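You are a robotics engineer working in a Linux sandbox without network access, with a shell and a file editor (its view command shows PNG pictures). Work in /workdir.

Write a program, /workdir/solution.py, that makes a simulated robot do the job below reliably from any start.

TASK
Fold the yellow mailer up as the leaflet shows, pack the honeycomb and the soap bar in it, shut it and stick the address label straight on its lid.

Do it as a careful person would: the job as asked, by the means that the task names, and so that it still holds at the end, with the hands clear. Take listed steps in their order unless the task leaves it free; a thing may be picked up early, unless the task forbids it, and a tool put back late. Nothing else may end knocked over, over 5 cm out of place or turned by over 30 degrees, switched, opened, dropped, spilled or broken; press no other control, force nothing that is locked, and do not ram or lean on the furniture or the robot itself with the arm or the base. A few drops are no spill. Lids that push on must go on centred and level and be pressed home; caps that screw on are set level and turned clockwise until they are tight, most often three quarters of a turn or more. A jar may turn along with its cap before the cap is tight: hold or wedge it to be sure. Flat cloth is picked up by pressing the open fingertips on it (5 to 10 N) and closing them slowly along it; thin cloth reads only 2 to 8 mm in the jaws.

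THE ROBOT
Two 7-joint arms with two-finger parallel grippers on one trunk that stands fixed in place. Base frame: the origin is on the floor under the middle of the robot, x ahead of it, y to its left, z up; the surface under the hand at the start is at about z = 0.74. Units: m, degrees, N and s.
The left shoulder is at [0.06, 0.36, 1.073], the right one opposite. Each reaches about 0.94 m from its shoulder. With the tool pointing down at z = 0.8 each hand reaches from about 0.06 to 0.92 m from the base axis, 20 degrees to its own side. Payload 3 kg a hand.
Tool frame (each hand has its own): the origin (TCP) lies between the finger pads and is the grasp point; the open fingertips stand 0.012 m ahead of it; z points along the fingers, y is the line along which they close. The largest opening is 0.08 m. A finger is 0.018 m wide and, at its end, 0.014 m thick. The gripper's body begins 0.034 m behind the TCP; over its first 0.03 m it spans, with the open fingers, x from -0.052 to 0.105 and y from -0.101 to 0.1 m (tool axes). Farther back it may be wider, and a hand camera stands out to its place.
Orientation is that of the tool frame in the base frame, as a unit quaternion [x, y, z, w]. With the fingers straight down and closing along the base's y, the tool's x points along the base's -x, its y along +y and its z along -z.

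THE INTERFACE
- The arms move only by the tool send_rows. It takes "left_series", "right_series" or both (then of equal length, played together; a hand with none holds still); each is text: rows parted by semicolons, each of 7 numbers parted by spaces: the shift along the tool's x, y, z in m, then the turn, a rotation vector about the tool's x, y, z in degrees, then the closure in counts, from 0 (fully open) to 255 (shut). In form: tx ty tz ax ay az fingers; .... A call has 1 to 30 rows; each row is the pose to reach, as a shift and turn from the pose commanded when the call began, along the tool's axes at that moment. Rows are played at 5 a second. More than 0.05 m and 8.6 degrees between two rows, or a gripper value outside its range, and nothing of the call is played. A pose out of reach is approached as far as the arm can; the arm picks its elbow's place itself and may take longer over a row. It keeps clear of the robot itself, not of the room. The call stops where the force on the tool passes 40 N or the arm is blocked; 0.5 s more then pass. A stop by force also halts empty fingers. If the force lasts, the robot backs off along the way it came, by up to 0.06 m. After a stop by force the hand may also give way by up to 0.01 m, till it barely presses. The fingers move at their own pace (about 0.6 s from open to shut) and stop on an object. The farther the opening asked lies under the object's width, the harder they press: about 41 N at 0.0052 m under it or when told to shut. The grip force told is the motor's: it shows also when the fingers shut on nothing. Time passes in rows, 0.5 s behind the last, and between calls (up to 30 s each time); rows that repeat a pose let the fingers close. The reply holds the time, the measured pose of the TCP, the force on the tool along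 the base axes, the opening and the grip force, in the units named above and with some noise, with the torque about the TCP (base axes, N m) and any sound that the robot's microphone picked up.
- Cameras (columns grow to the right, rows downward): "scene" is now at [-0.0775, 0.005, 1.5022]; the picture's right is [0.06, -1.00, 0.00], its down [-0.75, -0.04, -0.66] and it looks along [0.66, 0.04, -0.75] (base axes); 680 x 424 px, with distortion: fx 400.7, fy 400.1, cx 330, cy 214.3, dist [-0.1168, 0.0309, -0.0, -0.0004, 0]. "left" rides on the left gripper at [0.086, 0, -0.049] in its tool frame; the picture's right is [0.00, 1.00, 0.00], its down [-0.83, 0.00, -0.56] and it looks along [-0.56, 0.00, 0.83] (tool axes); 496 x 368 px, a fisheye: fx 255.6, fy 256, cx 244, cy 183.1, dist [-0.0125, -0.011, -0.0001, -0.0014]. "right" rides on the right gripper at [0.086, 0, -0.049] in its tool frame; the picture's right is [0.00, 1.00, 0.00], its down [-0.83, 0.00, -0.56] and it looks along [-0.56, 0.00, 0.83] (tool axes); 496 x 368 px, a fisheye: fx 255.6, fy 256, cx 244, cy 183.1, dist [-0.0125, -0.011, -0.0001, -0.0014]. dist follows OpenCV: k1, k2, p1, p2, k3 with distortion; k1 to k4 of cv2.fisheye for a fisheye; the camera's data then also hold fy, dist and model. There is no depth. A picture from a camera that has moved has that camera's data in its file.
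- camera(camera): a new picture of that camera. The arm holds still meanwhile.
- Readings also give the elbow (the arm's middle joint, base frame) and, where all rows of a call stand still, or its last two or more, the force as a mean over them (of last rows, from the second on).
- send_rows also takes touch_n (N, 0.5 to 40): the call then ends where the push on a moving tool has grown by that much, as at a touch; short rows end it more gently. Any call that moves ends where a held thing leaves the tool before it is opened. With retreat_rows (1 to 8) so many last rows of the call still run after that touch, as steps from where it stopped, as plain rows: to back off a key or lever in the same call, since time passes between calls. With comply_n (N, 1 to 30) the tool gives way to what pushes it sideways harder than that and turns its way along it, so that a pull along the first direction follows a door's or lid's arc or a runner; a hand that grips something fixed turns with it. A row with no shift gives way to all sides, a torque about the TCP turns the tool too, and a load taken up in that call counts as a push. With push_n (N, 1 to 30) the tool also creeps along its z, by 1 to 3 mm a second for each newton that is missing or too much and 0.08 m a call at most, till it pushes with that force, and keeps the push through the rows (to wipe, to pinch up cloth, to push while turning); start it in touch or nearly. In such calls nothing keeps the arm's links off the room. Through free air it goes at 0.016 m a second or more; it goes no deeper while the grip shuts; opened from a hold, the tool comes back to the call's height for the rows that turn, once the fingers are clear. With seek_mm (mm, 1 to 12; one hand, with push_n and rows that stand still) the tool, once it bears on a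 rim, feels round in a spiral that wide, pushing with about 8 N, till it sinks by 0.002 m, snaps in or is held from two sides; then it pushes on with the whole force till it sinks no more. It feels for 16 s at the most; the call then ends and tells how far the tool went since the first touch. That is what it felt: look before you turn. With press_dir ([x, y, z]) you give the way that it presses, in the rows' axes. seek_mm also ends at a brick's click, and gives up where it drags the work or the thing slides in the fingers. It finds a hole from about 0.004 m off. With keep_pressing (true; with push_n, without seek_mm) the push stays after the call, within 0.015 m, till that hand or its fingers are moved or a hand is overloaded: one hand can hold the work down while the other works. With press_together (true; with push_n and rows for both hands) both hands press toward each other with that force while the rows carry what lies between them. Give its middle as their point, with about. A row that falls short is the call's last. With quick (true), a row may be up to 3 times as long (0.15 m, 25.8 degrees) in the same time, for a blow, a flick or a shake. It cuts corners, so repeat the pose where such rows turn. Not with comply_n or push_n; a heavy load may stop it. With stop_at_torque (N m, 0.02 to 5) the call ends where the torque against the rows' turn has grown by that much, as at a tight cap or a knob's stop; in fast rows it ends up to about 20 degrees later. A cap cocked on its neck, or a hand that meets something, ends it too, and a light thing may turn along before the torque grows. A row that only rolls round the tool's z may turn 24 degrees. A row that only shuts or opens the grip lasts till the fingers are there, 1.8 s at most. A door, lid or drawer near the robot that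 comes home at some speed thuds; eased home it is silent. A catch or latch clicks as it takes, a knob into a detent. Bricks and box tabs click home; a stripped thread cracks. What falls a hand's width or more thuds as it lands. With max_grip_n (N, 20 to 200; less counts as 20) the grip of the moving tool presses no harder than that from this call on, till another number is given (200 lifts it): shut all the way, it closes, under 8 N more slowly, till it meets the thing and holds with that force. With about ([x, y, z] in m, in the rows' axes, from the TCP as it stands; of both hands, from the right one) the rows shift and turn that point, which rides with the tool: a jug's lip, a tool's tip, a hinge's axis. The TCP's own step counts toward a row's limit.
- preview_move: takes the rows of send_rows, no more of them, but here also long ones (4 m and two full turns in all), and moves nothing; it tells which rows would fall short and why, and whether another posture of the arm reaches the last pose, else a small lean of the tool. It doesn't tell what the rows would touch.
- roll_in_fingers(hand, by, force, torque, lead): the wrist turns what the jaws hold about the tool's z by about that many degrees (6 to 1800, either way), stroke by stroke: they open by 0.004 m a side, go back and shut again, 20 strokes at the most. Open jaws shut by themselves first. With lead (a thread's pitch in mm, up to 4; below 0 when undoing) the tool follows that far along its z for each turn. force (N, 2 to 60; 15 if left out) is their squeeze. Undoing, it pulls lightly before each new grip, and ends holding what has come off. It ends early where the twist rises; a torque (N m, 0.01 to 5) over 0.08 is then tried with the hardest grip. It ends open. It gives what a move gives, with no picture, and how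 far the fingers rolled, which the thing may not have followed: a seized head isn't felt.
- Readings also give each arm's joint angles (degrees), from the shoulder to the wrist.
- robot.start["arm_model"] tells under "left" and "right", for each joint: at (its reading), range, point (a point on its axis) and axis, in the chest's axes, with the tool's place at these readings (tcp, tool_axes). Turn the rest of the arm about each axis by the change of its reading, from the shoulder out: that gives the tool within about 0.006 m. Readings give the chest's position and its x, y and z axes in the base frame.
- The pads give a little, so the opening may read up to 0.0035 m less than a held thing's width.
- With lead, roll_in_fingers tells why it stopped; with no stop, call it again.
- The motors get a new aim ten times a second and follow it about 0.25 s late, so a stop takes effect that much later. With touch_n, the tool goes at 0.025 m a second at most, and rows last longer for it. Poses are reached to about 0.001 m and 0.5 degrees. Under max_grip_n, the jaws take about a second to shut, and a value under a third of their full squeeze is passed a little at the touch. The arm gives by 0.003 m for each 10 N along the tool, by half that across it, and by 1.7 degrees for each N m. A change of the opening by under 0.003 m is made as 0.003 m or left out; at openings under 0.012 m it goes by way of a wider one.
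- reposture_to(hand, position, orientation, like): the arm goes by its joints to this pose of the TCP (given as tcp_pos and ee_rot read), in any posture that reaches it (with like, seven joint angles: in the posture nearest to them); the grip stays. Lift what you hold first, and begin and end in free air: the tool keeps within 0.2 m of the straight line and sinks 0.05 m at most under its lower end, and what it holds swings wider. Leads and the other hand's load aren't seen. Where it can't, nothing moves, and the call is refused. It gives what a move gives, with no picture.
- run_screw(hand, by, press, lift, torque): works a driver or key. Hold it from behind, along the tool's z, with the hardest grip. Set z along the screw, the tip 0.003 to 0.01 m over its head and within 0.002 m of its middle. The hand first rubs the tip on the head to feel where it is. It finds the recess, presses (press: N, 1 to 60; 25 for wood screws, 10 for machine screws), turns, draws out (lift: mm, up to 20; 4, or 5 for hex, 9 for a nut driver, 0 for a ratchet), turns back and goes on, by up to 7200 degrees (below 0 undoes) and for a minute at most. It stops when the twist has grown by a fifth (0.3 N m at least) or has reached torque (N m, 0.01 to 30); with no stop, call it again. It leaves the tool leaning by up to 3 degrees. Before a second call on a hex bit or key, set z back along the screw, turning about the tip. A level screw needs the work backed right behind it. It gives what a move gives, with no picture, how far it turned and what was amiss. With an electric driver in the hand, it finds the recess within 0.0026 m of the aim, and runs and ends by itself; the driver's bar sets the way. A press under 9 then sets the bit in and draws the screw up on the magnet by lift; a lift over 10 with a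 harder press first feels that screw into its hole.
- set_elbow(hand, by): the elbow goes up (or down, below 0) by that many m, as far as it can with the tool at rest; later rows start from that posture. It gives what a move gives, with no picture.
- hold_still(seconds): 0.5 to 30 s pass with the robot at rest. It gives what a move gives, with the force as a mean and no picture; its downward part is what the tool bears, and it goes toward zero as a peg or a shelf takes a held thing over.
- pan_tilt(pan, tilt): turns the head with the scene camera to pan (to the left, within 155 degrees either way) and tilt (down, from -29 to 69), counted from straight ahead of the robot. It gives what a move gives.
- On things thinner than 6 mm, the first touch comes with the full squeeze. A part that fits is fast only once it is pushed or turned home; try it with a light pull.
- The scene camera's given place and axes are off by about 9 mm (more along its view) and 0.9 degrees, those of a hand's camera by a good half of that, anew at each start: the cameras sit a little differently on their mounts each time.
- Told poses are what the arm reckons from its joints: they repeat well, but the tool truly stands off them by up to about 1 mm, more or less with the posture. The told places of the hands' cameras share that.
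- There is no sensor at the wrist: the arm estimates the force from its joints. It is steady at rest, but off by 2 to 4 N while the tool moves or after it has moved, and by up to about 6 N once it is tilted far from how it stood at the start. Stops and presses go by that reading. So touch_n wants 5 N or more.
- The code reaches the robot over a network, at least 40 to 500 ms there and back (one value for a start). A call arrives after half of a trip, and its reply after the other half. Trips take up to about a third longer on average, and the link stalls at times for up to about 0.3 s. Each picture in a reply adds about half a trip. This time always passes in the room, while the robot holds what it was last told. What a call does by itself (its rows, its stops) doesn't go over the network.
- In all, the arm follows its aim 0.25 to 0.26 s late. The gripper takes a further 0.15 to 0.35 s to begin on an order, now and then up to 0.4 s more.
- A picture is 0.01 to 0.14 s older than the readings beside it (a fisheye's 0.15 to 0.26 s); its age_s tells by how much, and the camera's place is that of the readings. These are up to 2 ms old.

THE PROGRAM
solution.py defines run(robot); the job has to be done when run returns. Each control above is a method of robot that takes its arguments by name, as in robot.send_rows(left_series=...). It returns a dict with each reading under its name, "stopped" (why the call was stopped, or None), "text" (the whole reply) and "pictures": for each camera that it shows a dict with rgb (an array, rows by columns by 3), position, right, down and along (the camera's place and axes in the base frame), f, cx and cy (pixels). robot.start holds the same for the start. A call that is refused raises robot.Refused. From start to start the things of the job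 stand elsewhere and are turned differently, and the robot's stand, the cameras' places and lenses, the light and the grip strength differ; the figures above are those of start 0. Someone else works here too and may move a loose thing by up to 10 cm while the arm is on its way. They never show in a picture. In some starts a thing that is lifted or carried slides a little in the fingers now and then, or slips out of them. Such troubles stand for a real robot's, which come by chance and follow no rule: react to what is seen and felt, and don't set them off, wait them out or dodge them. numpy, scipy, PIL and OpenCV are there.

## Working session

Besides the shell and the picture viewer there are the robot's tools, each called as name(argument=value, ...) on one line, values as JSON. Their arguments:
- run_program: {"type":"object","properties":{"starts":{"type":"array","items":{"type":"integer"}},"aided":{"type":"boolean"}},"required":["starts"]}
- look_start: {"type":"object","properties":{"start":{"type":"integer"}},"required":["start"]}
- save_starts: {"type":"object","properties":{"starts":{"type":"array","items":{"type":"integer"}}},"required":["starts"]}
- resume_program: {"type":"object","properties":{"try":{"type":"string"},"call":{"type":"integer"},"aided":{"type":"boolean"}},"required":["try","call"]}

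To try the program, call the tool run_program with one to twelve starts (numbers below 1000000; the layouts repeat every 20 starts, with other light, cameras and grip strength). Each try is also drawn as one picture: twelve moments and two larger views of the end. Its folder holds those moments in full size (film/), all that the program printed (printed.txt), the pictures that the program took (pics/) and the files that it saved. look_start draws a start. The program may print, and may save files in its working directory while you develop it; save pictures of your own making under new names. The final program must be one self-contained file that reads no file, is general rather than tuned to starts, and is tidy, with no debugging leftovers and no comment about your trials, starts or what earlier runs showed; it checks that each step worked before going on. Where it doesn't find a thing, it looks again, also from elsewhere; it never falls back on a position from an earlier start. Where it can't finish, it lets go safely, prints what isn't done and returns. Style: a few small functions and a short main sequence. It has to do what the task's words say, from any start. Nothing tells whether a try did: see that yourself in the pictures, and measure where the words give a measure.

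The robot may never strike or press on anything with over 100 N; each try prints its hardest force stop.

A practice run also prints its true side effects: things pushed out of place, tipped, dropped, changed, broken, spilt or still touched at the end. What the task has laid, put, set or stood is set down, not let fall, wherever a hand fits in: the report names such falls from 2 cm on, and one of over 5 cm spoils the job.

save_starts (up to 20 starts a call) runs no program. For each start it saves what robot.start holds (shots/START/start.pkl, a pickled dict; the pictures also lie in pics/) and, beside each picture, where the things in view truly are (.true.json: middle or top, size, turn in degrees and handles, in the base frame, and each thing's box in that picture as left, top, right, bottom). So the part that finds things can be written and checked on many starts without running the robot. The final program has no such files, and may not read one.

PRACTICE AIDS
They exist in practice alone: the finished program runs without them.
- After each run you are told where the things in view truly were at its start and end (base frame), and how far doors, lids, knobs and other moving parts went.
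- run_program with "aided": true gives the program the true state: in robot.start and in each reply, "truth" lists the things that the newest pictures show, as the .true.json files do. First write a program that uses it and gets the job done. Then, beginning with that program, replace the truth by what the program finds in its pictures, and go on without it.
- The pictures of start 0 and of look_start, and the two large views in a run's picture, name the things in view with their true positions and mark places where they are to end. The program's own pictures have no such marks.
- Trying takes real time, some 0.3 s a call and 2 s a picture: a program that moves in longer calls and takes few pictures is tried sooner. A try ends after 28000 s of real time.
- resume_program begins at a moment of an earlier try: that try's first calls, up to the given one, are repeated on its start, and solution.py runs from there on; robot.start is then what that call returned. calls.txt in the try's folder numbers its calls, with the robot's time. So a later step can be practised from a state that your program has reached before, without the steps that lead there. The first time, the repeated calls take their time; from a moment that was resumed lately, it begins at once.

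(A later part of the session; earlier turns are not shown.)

```bash
cd /workdir && wc -l src/*.py
```

```text
  125 src/a_base.py
  258 src/b_sight.py
  171 src/c_rig.py
  113 src/d_find.py
  111 src/e_room.py
   70 src/f_walls.py
  176 src/g_sides.py
   87 src/h_lid.py
   42 src/i_label.py
   28 src/m_main.py
  106 src/z_debug.py
 1287 total
```

```bash
cd /workdir && cat src/a_base.py src/c_rig.py src/d_find.py src/e_room.py
```

```text
"""Folds the mailer, packs the honeycomb and the soap bar, shuts the lid and labels it.

Lengths are in mm and angles in degrees. The mailer's frame has its origin on the table under
the middle of its base, u to the right, v toward the lid and w up. Hand poses are written for
the right hand; the left hand plays them mirrored, so +u is always the hand's own side.
"""
import cv2
import numpy as np
from scipy import ndimage
from scipy.optimize import least_squares
from scipy.spatial.transform import Rotation

TABLE = 740
U, V, W = np.eye(3)


class Trouble(Exception):
    """A step did not work."""


def need(condition, what):
    if not condition:
        raise Trouble(what)


# ---------------------------------------------------------------- geometry

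def sin(angle):
    return np.sin(np.radians(angle))


def cos(angle):
    return np.cos(np.radians(angle))


def length(vector):
    return np.linalg.norm(vector)


def wrap(angle, period=360):
    return (angle + period / 2) % period - period / 2


def turn(axis, angle=1):
    return Rotation.from_rotvec(np.multiply(axis, angle), degrees=True).as_matrix()


def turn_vector(start, end):
    return Rotation.from_matrix(start.T @ end).as_rotvec(degrees=True)


def span(start, end, step):
    """Values from behind start up to end, at most step apart."""
    return np.linspace(start, end, int(np.ceil(abs(end - start) / step)) + 1)[1:]


class Pose:
    """A place p with axes R; for a hand also the gap between its jaws (None: as it is)."""

    def __init__(self, p=(0, 0, 0), R=np.eye(3), gap=None):
        self.p, self.R, self.gap = np.array(p, float), R, gap

    def __mul__(self, other):
        return Pose(self.points(other.p), self.R @ other.R, other.gap)

    def points(self, points):
        return np.asarray(points) @ self.R.T + self.p

    def inverse(self):
        return Pose(-self.R.T @ self.p, self.R.T)

    def moved(self, u=0, v=0, w=0):
        return Pose(self.p + (u, v, w), self.R, self.gap)

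    def back(self, by):
        return Pose(self.p - by * self.R[:, 2], self.R, self.gap)

    def jaws(self, gap):
        return Pose(self.p, self.R, gap)

    def distance(self, other):
        return length(self.p - other.p) + length(turn_vector(self.R, other.R))

    def mirrored(self, side):
        return Pose(self.p * (side, 1, 1), np.diag([side, 1, 1]) @ self.R @ np.diag([1, side, 1]), self.gap)

    @property
    def slope(self):
        """The slope of a card that rises between the jaws."""
        return np.degrees(np.arctan2(-self.R[1, 1], -self.R[2, 1]))

    @property
    def yaw(self):
        return np.degrees(np.arctan2(self.R[1, 0], self.R[0, 0]))


def on_table(x, y, yaw=-90, height=0):
    return Pose((x, y, TABLE + height), turn(W, yaw))


def hinged(point, axis, angle):
    """The motion that turns things about a line."""
    return Pose(point - turn(axis, angle) @ point, turn(axis, angle))


def rising(slope):
    """The direction of a card that rises at slope from a crease along u, toward -v."""
    return np.array([0, -cos(slope), sin(slope)])


def leaning(toward=0, lean=0):
    """Tool axes of a hand that points down and leans, camera first, toward a bearing."""
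    return turn(W, toward) @ turn(V, lean) @ turn(U, 180)


def astride(slope=90, lean=0):
    """Tool axes for jaws astride a rising card."""
    return turn(U, 90 - slope) @ leaning(0, lean)


def tip(point, axes, gap=None, spot=(0, 0, 12)):
    """The pose that has a spot of the tool, by default the middle of its tips, at point."""
    return Pose(point - axes @ spot, axes, gap)


# ---------------------------------------------------------------- arms

ELBOW_HEIGHT = 1.04
ELBOW_OUT = [-70, 85, 90, 135, -60, 60, -40]


class Arm:
    """One arm. Its poses are given in the mailer's frame, mirrored for the left arm."""

    def __init__(self, rig, name):
        self.rig, self.name, self.side = rig, name, 1 if name == 'right' else -1
        self.shoulder = 1000 * np.array(rig.robot.start['arm_model'][name]['point'][0][:2])
        self.aim, self.low_elbow = self.measured().jaws(self.opening), False

    def reading(self, what):
        return np.array(self.rig.reply[f'{self.name}_{what}'])

    def measured(self):
        return Pose(1000 * self.reading('tcp_pos'), Rotation.from_quat(self.reading('ee_rot')).as_matrix())

    def sync(self):
        self.aim = self.measured().jaws(self.aim.gap)

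    def world(self, pose):
        return self.rig.box * pose.mirrored(self.side)

    def local(self, pose):
        return (self.rig.box.inverse() * pose).mirrored(self.side)

    def at(self, frame, pose):
        """A pose given in another frame than the mailer's."""
        return self.local(frame * pose.mirrored(self.side))

    @property
    def here(self):
        return self.local(self.aim)

    @property
    def lag(self):
        """How far the hand is pushed off its aim: about 1 mm for every 3 N."""
        return self.local(self.measured()).p - self.here.p

    @property
    def opening(self):
        return 1000 * self.reading('opening')

    def rows(self, poses, step, turn_step):
        """Poses in the base frame, cut into rows."""
        rows = [self.aim]
        for goal in poses:
            last, twist = rows[-1], turn_vector(rows[-1].R, goal.R)
            count = max(1, np.ceil(length(goal.p - last.p) / step), np.ceil(length(twist) / turn_step))
            rows += [Pose(last.p + share * (goal.p - last.p), last.R @ turn(twist, share), last.gap if goal.gap is None else goal.gap)
                     for share in np.arange(1, count + 1) / count]
        return rows[1:]

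    def series(self, rows):
        steps = [self.aim.inverse() * row for row in rows]
        return '; '.join(' '.join(f'{number:.5f}' for number in (*step.p / 1000, *turn_vector(np.eye(3), step.R)))
                         + f' {np.clip(255 * (1 - step.gap / 80), 0, 255):.0f}' for step in steps)

    def go(self, *poses, **options):
        return self.rig.go({self: poses}, **options)

    def jaws(self, gap, rows=4, **options):
        self.go(*[self.here.jaws(gap)] * rows, **options)

    def feel(self, goal, give, step=2):
        """Creeps toward goal until the hand lags by give. Tells whether it met something."""
        start = self.here
        for share in span(0, 1, step / length(goal.p - start.p)):
            self.go(Pose(start.p + share * (goal.p - start.p), goal.R))
            if self.lag @ (start.p - goal.p) > give * length(goal.p - start.p):
                return True
        return False

    def reach(self, pose):
        """How far a pose lies from the shoulder, seen from above."""
        return length(self.world(pose).p[:2] - self.shoulder)

    def near_lock(self):
        """With the elbow high the wrist gets nearly straight, and its joints then run to their limits."""
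        return self.reading('joint angles')[5] < 60

    def set_elbow(self, height=ELBOW_HEIGHT):
        by = float(height - self.reading('elbow')[2])
        if abs(by) > 0.02:
            self.rig.reply = self.rig.robot.set_elbow(hand=self.name, by=by)

    def swing_to(self, pose, like=ELBOW_OUT):
        """Goes to a pose by the joints, through free air. Tells whether the arm can."""
        goal = self.world(pose)
        try:
            self.rig.reply = self.rig.robot.reposture_to(
                hand=self.name, position=(goal.p / 1000).tolist(), like=list(like),
                orientation=Rotation.from_matrix(goal.R).as_quat().tolist())
        except self.rig.robot.Refused:
            return False
        self.sync()
        self.low_elbow = like is ELBOW_OUT
        return not self.rig.reply['stopped']


class Rig:
    """The robot, and what it knows of the table and the mailer."""

    def __init__(self, robot):
        self.robot, self.reply, self.box, self.clicks = robot, robot.start, on_table(0, 0), 0
        self.arms = self.left, self.right = Arm(self, 'left'), Arm(self, 'right')
        self.mounts = dict.fromkeys(('scene', 'left', 'right'), Pose())
        self.edge = self.left_end = self.feeder_side = None

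    def other(self, arm):
        return self.left if arm is self.right else self.right

    def wait(self, seconds):
        self.reply = self.robot.hold_still(seconds=seconds)
        self.listen()

    def listen(self):
        self.clicks += sum(line.count('click') for line in self.reply['text'].splitlines() if 'heard' in line)

    def picture(self, camera):
        self.wait(0.5)
        return self.robot.camera(camera=camera)['pictures'][camera]

    def view(self, camera, middle, reach, height=0):
        return View(self.picture(camera), self.mounts[camera], middle, reach, height)

    def go(self, paths, step=40, turn_step=8, harmless=('short by',), **options):
        """Plays a list of poses for one arm or for both. After a harmless stop the arms go on, once."""
        rows = {arm: arm.rows([arm.world(pose) for pose in poses], step, turn_step) for arm, poses in paths.items()}
        count = max(map(len, rows.values()))
        rows = {arm: own + own[-1:] * (count - len(own)) for arm, own in rows.items()}
        done = 0
        while done < count:
            end = done + 1
            while end < min(count, done + 24) and all(
                    length(turn_vector(arm.aim.R, own[end].R)) < (23 if arm.near_lock() else 46) for arm, own in rows.items()):
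                end += 1
            idle = {arm: [arm.here] for arm in self.arms if arm not in rows}
            hitch = self.send({arm: own[done:end] for arm, own in rows.items()}, options)
            if hitch:
                need(any(reason in hitch for reason in harmless), hitch)
                reached = done + np.argmin([sum(own[i].distance(arm.aim) for arm, own in rows.items()) for i in range(done, end)])
                rest = {arm: [arm.local(row) for row in own[reached:]] for arm, own in rows.items()}
                return self.go({**rest, **(idle if self.reply['stopped'] else {})}, step, turn_step, (), **options)
            done = end

    def send(self, rows, options):
        """One call. Returns why it did not reach its last row, if it did not."""
        self.reply = self.robot.send_rows(**{f'{arm.name}_series': arm.series(own) for arm, own in rows.items()}, **options)
        lines, hitch = self.reply['text'].splitlines(), self.reply['stopped']
        self.listen()
        for arm, own in rows.items():
            arm.aim = own[-1]
        if hitch:
            for arm in self.arms:
                arm.sync()
            return ' '.join(line for line in lines if 'stopped' in line) or hitch
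        for arm in rows:
            short = ' '.join(line for line in lines if f'{arm.name} hand out of reach' in line)
            if short:
                hitch = short
                arm.sync()
                arm.set_elbow(ELBOW_HEIGHT + 0.06)
            elif arm.low_elbow and arm.near_lock() and arm.reading('elbow')[2] > ELBOW_HEIGHT + 0.035:
                arm.set_elbow()
        return hitch


# ---------------------------------------------------------------- finding things

REST = tip((520, 420, 330), leaning())
LOOKOUT = tip((180, 0, 240), leaning())


def rise(rig, height, *arms):
    rig.go({arm: [arm.here.moved(w=max(0, height - arm.here.p[2]))] for arm in arms or rig.arms})


def rest(rig, *arms):
    """Takes hands up and out to the sides, where they hide nothing."""
    rise(rig, 240, *arms)
    rig.go({arm: [arm.at(on_table(0, 0), REST)] for arm in arms or rig.arms})


def blank_in_sight(rig):
    view = rig.view('scene', (600, 50), 550)
    place, share = locate([Outline(view, view.card, view.table)], lambda: mailer({}), (600, 50, 0), range(0, 360, 10))
    need(share > 0.6, 'the flat blank is not in sight')
    return on_table(*place)


def calibrate(rig):
    """Looks at the flat blank from seven places and learns how the cameras really sit."""
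    before = blank_in_sight(rig)
    middle, views = before.points((0, 60, 0))[:2], []
    for arm in rig.arms:
        for bearing in (-70, -10, 50):
            lookout = tip((105 * cos(bearing), 105 * sin(bearing), 280), leaning(bearing))
            arm.go(arm.at(on_table(min(middle[0], 620), middle[1]), lookout))
            views.append((arm.name, rig.view(arm.name, middle, 340)))
        rest(rig, arm)
    need(before.distance(blank_in_sight(rig)) < 4, 'the blank does not lie still')
    mounts, place, errors = camera_mounts(views + [('scene', rig.view('scene', middle, 340))], middle)
    need(np.median(np.abs(np.concatenate(errors))) < 1.5, 'the cameras disagree')
    rig.mounts, rig.box = mounts, on_table(*place[:3])


def measure_table(rig):
    """Finds the table's near edge and left end, and how far the label feeder stands in."""
    def filled(counts):
        return np.flatnonzero(counts > 0.4 * np.percentile(counts, 80))
    under = rig.view('scene', (600, 150), 550, -TOP_THICKNESS)
    rig.edge = under.x[0, filled(under.table.sum(0))[0]]
    top = rig.view('scene', (rig.edge + 250, 500), 250)
    rig.left_end = top.y[filled(top.table.sum(1))[-1], 0]
    rig.feeder_side = look_for_label(rig).points(slab(FEEDER, 0))[:, 1].max()


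def survey(rig):
    rig.reply = rig.robot.pan_tilt(pan=0, tilt=52)
    rise(rig, 330)
    for arm in rig.arms:
        need(arm.swing_to(REST), 'an arm cannot get out of the way')
    persist(rig, calibrate)
    measure_table(rig)


def persist(rig, step, *details, tries=4):
    """Runs a step; if it fails, lets go and runs it afresh."""
    for _ in range(tries - 1):
        try:
            return step(rig, *details)
        except Trouble:
            let_go(rig)
    return step(rig, *details)


def let_go(rig):
    """Opens the jaws a little and draws both hands back."""
    for arm in rig.arms:
        arm.sync()
        arm.jaws(min(80, arm.opening + 15))
        arm.go(arm.here.back(50), step=10)
    rest(rig)


def look_for_label(rig):
    label, share = find_label(rig.view('scene', (rig.edge + 170, -340), 260, LABEL_HEIGHT))
    need(share > 0.7, 'the label is not in sight')
    return label


def look_for_goods(rig):
    view = rig.view('scene', (rig.edge + 280, 340), 340, 15)
    found = {name: find_good(view, name, rig.edge, rig.left_end) for name in GOODS}
    return {name: seen[0] for name, seen in found.items() if seen}


def sight(rig, cameras, folds, loose=()):
    """Finds the mailer near where it was. Returns its pose and the angles of the loose creases."""
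    views = [rig.view(camera, rig.box.points((0, 60, 0)), 380) for camera in cameras]
    values, share = locate([Outline(view, view.card, view.table) for view in views],
                           lambda *angles: mailer({**folds, **dict(zip(loose, angles))}),
                           (*rig.box.p[:2], rig.box.yaw), range(-40, 41, 5), [folds[name] for name in loose])
    need(share > 0.3, 'the mailer is not in sight')
    return on_table(*values[:3]), values[3:]


def look(rig, folds, loose=()):
    """Finds the mailer with all three cameras, the hands above its sides."""
    rise(rig, 240)
    x, y, _ = rig.box.points((0, 40, 0))
    rig.go({arm: [arm.at(on_table(min(x, 650), y), LOOKOUT)] for arm in rig.arms})
    rig.box, angles = sight(rig, ('scene', 'left', 'right'), folds, loose)
    return angles


def need_unmoved(rig, folds):
    need(sight(rig, ['scene'], folds)[0].distance(rig.box) < 10, 'the mailer has been moved')


# ---------------------------------------------------------------- making room

def station(rig, side):
    """Where the mailer stands while a hand (1 right, -1 left) works beside it."""
    return on_table(np.clip(560, rig.edge + 90, rig.edge + 300), max(rig.feeder_side + (400 if side > 0 else 270), 0))


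def good_grip(arm, good, name, lean=0, lift=0, gap=None):
    return arm.at(good, tip((0, 0, GOODS[name][2] - 10 + lift), leaning(0, lean), gap))


def easy_lean(arm, good, name):
    """The lean along a good that brings it within easy reach."""
    return min((0, -20, 20), key=lambda lean: max(225, abs(arm.reach(good_grip(arm, good, name, lean).back(200)) - 545)))


def pick(rig, name, good):
    """The left hand takes a good by its sides. Returns where the good lay and how the hand leans."""
    arm = rig.left
    lean = easy_lean(arm, good, name)
    arm.go(good_grip(arm, good, name, lean, 200, 80), good_grip(arm, good, name, lean, 100))
    found = find_good(rig.view('left', good.p, 170, 15), name, rig.edge, rig.left_end)
    need(found and length(found[0].p - good.p) < 25, f'the {name} is not where it was')
    good = on_table(*found[0].p[:2], good.yaw + wrap(found[0].yaw - good.yaw, 180))
    arm.go(good_grip(arm, good, name, lean, 30), step=20)
    arm.go(good_grip(arm, good, name, lean), touch_n=10)
    arm.jaws(0, 8, max_grip_n=20)
    need(abs(arm.opening - GOODS[name][1]) < 6, f'the {name} is not in the jaws')
    return good, lean


def release_good(arm, pose):
    arm.go(pose, step=6)
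    arm.jaws(arm.opening + 8)
    arm.go(arm.here.moved(w=100), step=20, max_grip_n=200)


def park_goods(rig):
    """Sets the goods down left of the mailer's ways."""
    arm, line = rig.left, min(max(station(rig, 1).p[1] + 230, station(rig, -1).p[1] + 335), rig.left_end - 90)
    spots = sorted((on_table(x, line + 45, 0) for x in rig.edge + np.arange(60, 400, 10)), key=lambda spot: abs(spot.p[0] - 480))
    for _ in range(5):
        goods = look_for_goods(rig)
        need(len(goods) == len(GOODS), 'a good is not in sight')
        astray = [name for name, good in goods.items()
                  if good.points(block(GOODS[name])[0])[:, 1].min() < line or easy_lean(arm, good, name)]
        if not astray:
            return
        name = max(astray, key=lambda name: goods[name].p[1])
        spot = next(spot for spot in spots if all(length(spot.p - goods[other].p) > 115 for other in goods if other != name))
        good, lean = pick(rig, name, goods[name])
        arm.go(good_grip(arm, good, name, lean, 28), good_grip(arm, spot, name, lean, 28), step=20)
        release_good(arm, good_grip(arm, spot, name, lean))
        rest(rig, arm)
    raise Trouble('the goods do not stay where they are put')


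def presser(u, v, w, toward=0, lean=22):
    """A shut hand with the low edge of its tips at a point."""
    return tip((u, v, w), leaning(toward, lean), 0, (9, 0, 12))


def drag_grip(rig, way, twist):
    """Where on the blank, in its frame, the two hands best press to take it along a way."""
    card = np.zeros((700, 700), np.uint8)
    for *_, outline in PANELS.values():
        cv2.fillPoly(card, [np.int32(outline) + 350], 1)
    margin = distance_to(~closed(card > 0, 3))

    def cost(grip):
        ends = grip.points([(-105, 0, 0), (105, 0, 0)])
        spots = np.array([place.points(ends)[:, :2] for place in way])
        reach = np.linalg.norm(spots - [arm.shoulder for arm in rig.arms], axis=2)
        return (30 * max(0, 22 - read(margin, ends[:, :2] + 350).min()) + 30 * max(0, rig.edge + 30 - spots[..., 0].min())
                + max(150, np.abs(reach - 500).max()) + length(grip.p - (0, 60, 0)) / 5)
    return min((Pose((u, v, 0), turn(W, -90 - twist / 2 - rig.box.yaw)) for u in range(-60, 61, 10) for v in range(-20, 141, 10)), key=cost)


def drag(rig, way, twist):
    """Two fingertips press the flat blank and take it through the poses of a way."""
    grip = drag_grip(rig, [rig.box] + way, twist)

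    def play(places, heights, step):
        rig.go({arm: [arm.at(place * grip, presser(105, 0, w, 0, 12)) for place in places for w in heights] for arm in rig.arms}, step)
    play([rig.box], (120, 25), 30)
    play([rig.box], (-3,), 5)
    need_unmoved(rig, {})
    play(way, (-3,), 10)
    rig.box = way[-1]
    play([rig.box], (25,), 10)


def lay_out(rig):
    """Turns the blank so that its front wall faces the robot and juts out over the table's edge."""
    y = station(rig, -1).p[1]
    goal = on_table(min(rig.edge + 101, max(560, rig.edge + 45)), y)
    for _ in range(8):
        look(rig, {})
        twist = wrap(goal.yaw - rig.box.yaw)
        if abs(twist) < 2.5 and abs(goal.p[0] - rig.box.p[0]) < 6 and abs(goal.p[1] - rig.box.p[1]) < 15:
            return
        if abs(twist) < 12:
            drag(rig, [goal], twist)
            continue
        stroke = twist / np.ceil(abs(twist) / 80)
        way = [on_table(np.clip(600, rig.edge + 180, rig.edge + 250), y, rig.box.yaw + angle) * Pose((0, -60, 0))
               for angle in (0, *span(0, stroke, 4))]
        drag(rig, way + [goal.moved(15)] if stroke == twist else way, stroke)
    raise Trouble('the blank does not follow the hands')
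```

```bash
cd /workdir && cat src/f_walls.py src/g_sides.py
```

```text
# ---------------------------------------------------------------- front and back walls

def wall_grip(u, depth, slope, lean=0, gap=None, tilt=0, slack=0):
    """Jaws on the front wall, depth off its crease, with the base tilted up about the back crease."""
    return Pose((u, 61.5, 1.5) + (123 - slack) * rising(tilt) + depth * rising(slope), astride(slope, lean), gap)


def lifting_pad(share, push, depth=10):
    """The open hand whose near pad bears on the front wall's edge, a share of the way up."""
    arm = 123 * rising(39 * share) + 62 * rising(39 * share + 14 * share ** 0.5)
    return tip((30, 61.5, 1.5) + arm * (1 - push / length(arm)), astride(75 - 20 * share), 80, (0, 40, 12 - depth))


def need_card(arm, what):
    need(1 < arm.opening < 6, f'the {what} is not in the jaws')


def slide(rig, arm, place):
    """Takes the mailer along by the hand that holds it."""
    grip, rig.box = arm.here, place
    arm.go(grip.moved(w=1), grip, step=12)


def take_front_wall(rig):
    """The left hand holds the lid down; the right lifts the front wall by its edge and grips it."""
    lifter, holder = rig.right, rig.left
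    lay_out(rig)
    rig.go({holder: [presser(-30, 190, 120), presser(-30, 190, 15)],
            lifter: [lifting_pad(0, -8).moved(w=w) for w in (120, 25)]}, 30)
    holder.go(presser(-30, 190, -4), step=4)
    need_unmoved(rig, {})
    lifter.go(lifting_pad(0, -8), lifting_pad(0, 5.5), step=4)
    lifter.go(*[lifting_pad(share, 5.5 * (1 - share ** 2)) for share in (0.01, 0.04, *span(0, 1, 0.1))], step=12)
    lifter.go(lifting_pad(1, 0, 14), step=6)
    for gap in (64, 48, 32, 20, 10):
        lifter.jaws(gap, 1)
    lifter.jaws(0)
    need_card(lifter, 'front wall')
    holder.go(presser(-30, 190, 40), presser(150, 150, 200), step=20)
    lifter.go(*[wall_grip(30, 58, 60, tilt=tilt) for tilt in span(50, 0, 5)], step=15)


def fold_walls(rig):
    """Swings the base over onto the lid to crease the back wall, and back; then creases the front wall."""
    lifter, holder = rig.right, rig.left

    def swing(start, end, slack):
        lifter.go(*[wall_grip(30, depth, 60 + 0.4 * tilt, tilt=tilt, slack=slack) for tilt in span(start, end, 5)], step=15)
    slide(rig, lifter, on_table(np.clip(470, rig.edge + 90, rig.edge + 170), rig.box.p[1]))
    need(lifter.feel(wall_grip(30, 24, 60), 2), 'the front crease does not meet the table')
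    depth = (lifter.local(lifter.measured()).p[2] - 0.7) / sin(60)
    lifter.go(wall_grip(30, depth, 60))
    slide(rig, lifter, on_table(np.clip(470, rig.edge - 30, rig.edge + 170), rig.box.p[1]))
    holder.go(presser(55, 210, 60, 45, 30), presser(55, 210, 12, 45, 30), step=20)
    holder.go(presser(55, 210, -3, 45, 30), step=4)
    swing(0, 105, 3)
    holder.go(presser(55, 210, 30, 45, 30), presser(200, 210, 150, 45, 30), presser(330, 100, 260), step=20)
    swing(105, 135, 4)
    rig.wait(10)
    swing(135, 0, 2)
    slide(rig, lifter, station(rig, -1))
    lifter.go(wall_grip(30, depth, 112))
    rig.wait(10)
    lifter.go(wall_grip(30, depth, 63))
    need_card(lifter, 'front wall')
    lifter.jaws(33)
    lifter.go(lifter.here.back(70), step=20)
    look(rig, {'front': 63, 'back': 65, 'lid': 0}, ('back', 'lid'))


# ---------------------------------------------------------------- side walls

# A fingertip's way with a flap: the flap's angle, the spot (u, v) that it touches, the hand's bearing and
# lean, and the angle to which the flap's wall gives way.
FLAP_WAYS = {
    'back ear': [(-14, 139, 97, 0, 39, 65), (0, 139, 97, 0, 39, 65), (25, 139, 97, 0, 40, 72), (60, 133, 93, -20, 35, 74),
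                 (90, 131, 90, -42, 26, 69), (115, 130, 90, -58, 24, 63), (135, 128, 90, -62, 25, 57), (153, 127, 90, -62, 28, 52)],
    'front ear': [(-15, 129, -104, -38, 28, 87), (145, 129, -104, -38, 28, 87)],
    'wing': [(-22, 123, 199, 18, 45, 89), (20, 116, 195, 18, 45, 89), (60, 111, 195, -5, 40, 89), (90, 108, 194, -30, 38, 89),
             (120, 105, 193, -50, 43, 89), (140, 108, 192, -57, 46, 89), (162, 118, 191, -65, 50, 89)],
}
LOOSE = {'harmless': ('short by', 'left the tool')}
ASIDE = tip((330, -30, 170), leaning(0, 10))


def fold_flap(arm, flap, wall=None):
    """A fingertip folds a flap far in and holds it there, so that it springs back to about square."""
    way = np.transpose(FLAP_WAYS[flap])

    def finger(angle):
        u, v, toward, lean, yielded = (np.interp(angle, way[0], column) for column in way[1:])
        folds = {'front': wall or yielded, 'back': wall or yielded, 'lid': -7, f'right {flap}': angle}
        panel, axes = panel_poses(folds)[f'right {flap}'], leaning(toward, lean)
        outward = -panel.R[:, 2]
        return tip(panel.points((u, v, 0)) + outward * (np.abs(outward @ axes[:, :2]) @ (9, 14)), axes, 0)
    start, top = way[0, 0], way[0, -1]
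    arm.go(finger(start).back(80))
    arm.set_elbow()
    arm.go(*map(finger, (start, *span(start, top, 10))), step=12)
    arm.rig.wait(6)
    arm.go(*map(finger, span(top, 65, 10)), finger(65).back(80), step=15)


def grip_front_wall(arm, grip):
    arm.go(grip.moved(w=80).jaws(36))
    arm.set_elbow()
    arm.go(grip.back(50), grip, step=12)
    arm.jaws(0, 5)
    need_card(arm, 'front wall')


def leave_front_wall(arm):
    arm.jaws(33)
    arm.go(arm.here.back(70), tip((220, -40, 190), leaning(0, 10)), step=25)


def tipping(tilt):
    """The motion that lifts the mailer's front and leaves its back edge on the table."""
    return hinged(np.array([0, 63, 0]), U, -tilt)


def lift_side(arm):
    """The other hand tips the mailer back, so that a fingertip gets under the side flap.
    The fingertip folds the flap up while the mailer comes down again."""
    rig, holder = arm.rig, arm.rig.other(arm)
    grip, angles = holder.here, span(0, 80, 2.5)
    tilts = np.interp(angles, (10, 40), (24, 0))

    def finger(angle, tilt=0, beyond=0):
        slope, reach = max(59, angle), 132 - angle / 20 + beyond
        edge = tipping(tilt).points((88.5 + reach * cos(angle), -24, 1.5 + reach * sin(angle)))
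        axes = leaning(np.interp(angle, (30, 65), (0, -20)), 31)
        return tip(edge - 17 * np.array([cos(slope), 0, sin(slope)]), axes, 0, (-9, -14, 12))
    arm.go(finger(0, 24, 25).moved(w=70))
    arm.set_elbow()
    holder.go(*[tipping(tilt) * grip for tilt in span(0, 24, 3)], step=10)
    arm.go(finger(0, 24, 25), finger(0, 24, 8).moved(w=-4), finger(0, 24), step=8)
    rig.go({holder: [tipping(tilt) * grip for tilt in tilts], arm: list(map(finger, angles, tilts))})
    rig.wait(3)
    arm.go(*map(finger, span(80, 20, 10)), finger(20, 0, 25), step=20)


def left_ears(rig):
    left, right = rig.arms
    grip_front_wall(right, wall_grip(55, 44, 63, 25))
    fold_flap(left, 'back ear')
    right.go(wall_grip(55, 44, 87, 25))
    fold_flap(left, 'front ear')
    right.go(wall_grip(55, 44, 64, 25))


def heel(behind=0, w=31, gap=None):
    """Jaws astride the front wall's end, so deep that the hand's body leans on the folded back ear."""
    return Pose((80, behind - 60.3, w), astride(96, 10), gap)


def prop_walls(rig):
    """Folds the right back ear in and props both walls upright with the right hand."""
    left, right = rig.arms
    grip_front_wall(left, wall_grip(55, 44, 64, 25))
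    leave_front_wall(right)
    slide(rig, left, station(rig, 1))
    fold_flap(right, 'back ear')
    right.go(ASIDE)
    slide(rig, left, station(rig, -1))
    rig.go({left: [wall_grip(55, 44, 90, 25)], right: [heel(30, 150, 77), heel(30, 100)]})
    right.set_elbow()
    right.go(heel(30, 50), step=10)
    right.go(heel(30, 36), heel(15, 33), heel(), step=3)
    right.jaws(0, 6)
    need_card(right, 'front wall')
    leave_front_wall(left)


def roller(inner, outer=90):
    """Open jaws about the side flap, whose inner and outer wall rise at these angles from the outside."""
    def toward(angle):
        return np.array([cos(angle), 0, sin(angle)])
    tilt, depth = np.interp(inner, (150, 180, 230, 270), (28, 22, 8, 0)), np.interp(inner, (180, 240), (44, 39))
    pad = (88.5, 0, 1.5) + 63 * toward(outer) + 7 * toward((outer + inner) / 2) + depth * toward(inner) + 1.5 * toward(inner - 90)
    if inner < 180 - tilt:
        pad += 14 * toward(-tilt)
    gap = 60 if inner <= 150 else (90.5 - pad[0]) / cos(tilt) + np.interp(inner, (150, 170), (16, 0))
    return tip(pad + gap / 2 * toward(-tilt), turn(V, tilt) @ leaning(-90), gap)


def pinch(w, gap=None):
    return tip((85.5, 0, w), leaning(-90), gap)


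def roll_in(arm):
    """Rolls the inner wall in over the ears until it hangs beside the outer one."""
    arm.go(roller(30, 30).moved(30), roller(30, 30))
    arm.go(*[roller(inner, np.interp(inner, (30, 60, 100, 130, 150), (30, 52, 72, 85, 88))) for inner in span(30, 150, 12)], step=15, **LOOSE)
    for start, end in ((150, 180), (180, 210), (210, 240), (240, 255), (255, 270)):
        arm.go(*map(roller, span(start, end, 5)), roller(end), step=5, **LOOSE)


def press_rim(arm, give):
    if arm.lag[2] < give:
        arm.feel(pinch(6), give, 1.5)
    arm.rig.wait(2)


def press_home(arm):
    """Pinches the side wall upright and presses on its rim with the palm until both tabs click."""
    rig, holder = arm.rig, arm.rig.other(arm)
    rig.clicks = 0
    for give in (8, 9, 10, 11):
        arm.go(*[pinch(25, 10)] * 5, step=3, **LOOSE)
        press_rim(arm, 2.5)
        holder.go(*[hinged(np.array([0, -61.5, 1.5]), U, share * (holder.here.slope - 88.5)) * holder.here for share in (0.3, 0.6, 1)], **LOOSE)
        press_rim(arm, give)
        if rig.clicks < 2:
            arm.jaws(0, 5, **LOOSE)
        arm.jaws(22, **LOOSE)
        if rig.clicks >= 2:
            break
    need(rig.clicks >= 2, 'the tabs of the side wall do not click home')
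    press_rim(arm, 11)
    arm.go(pinch(22, 30), pinch(22), pinch(80), step=12)
    arm.go(pinch(110).moved(120, -30), ASIDE)


def close_left_side(rig):
    folds = {'front': 91, 'back': 89, 'lid': 0, 'left front ear': 85, 'left back ear': 85, 'right back ear': 83}
    rig.box, _ = sight(rig, ('scene', 'left'), folds, ['lid'])
    lift_side(rig.left)
    roll_in(rig.left)
    press_home(rig.left)


def right_ear(rig):
    left, right = rig.arms
    grip_front_wall(left, wall_grip(55, 50, 89.5, 25))
    right.go(*[heel(0, 34, 77)] * 4, heel(0, 110), tip((200, -30, 170), leaning(0, 10)), step=25)
    slide(rig, left, station(rig, 1))
    fold_flap(right, 'front ear', 90)


def close_right_side(rig):
    lift_side(rig.right)
    roll_in(rig.right)
    press_home(rig.right)
    slide(rig, rig.left, station(rig, -1))
    leave_front_wall(rig.left)
```

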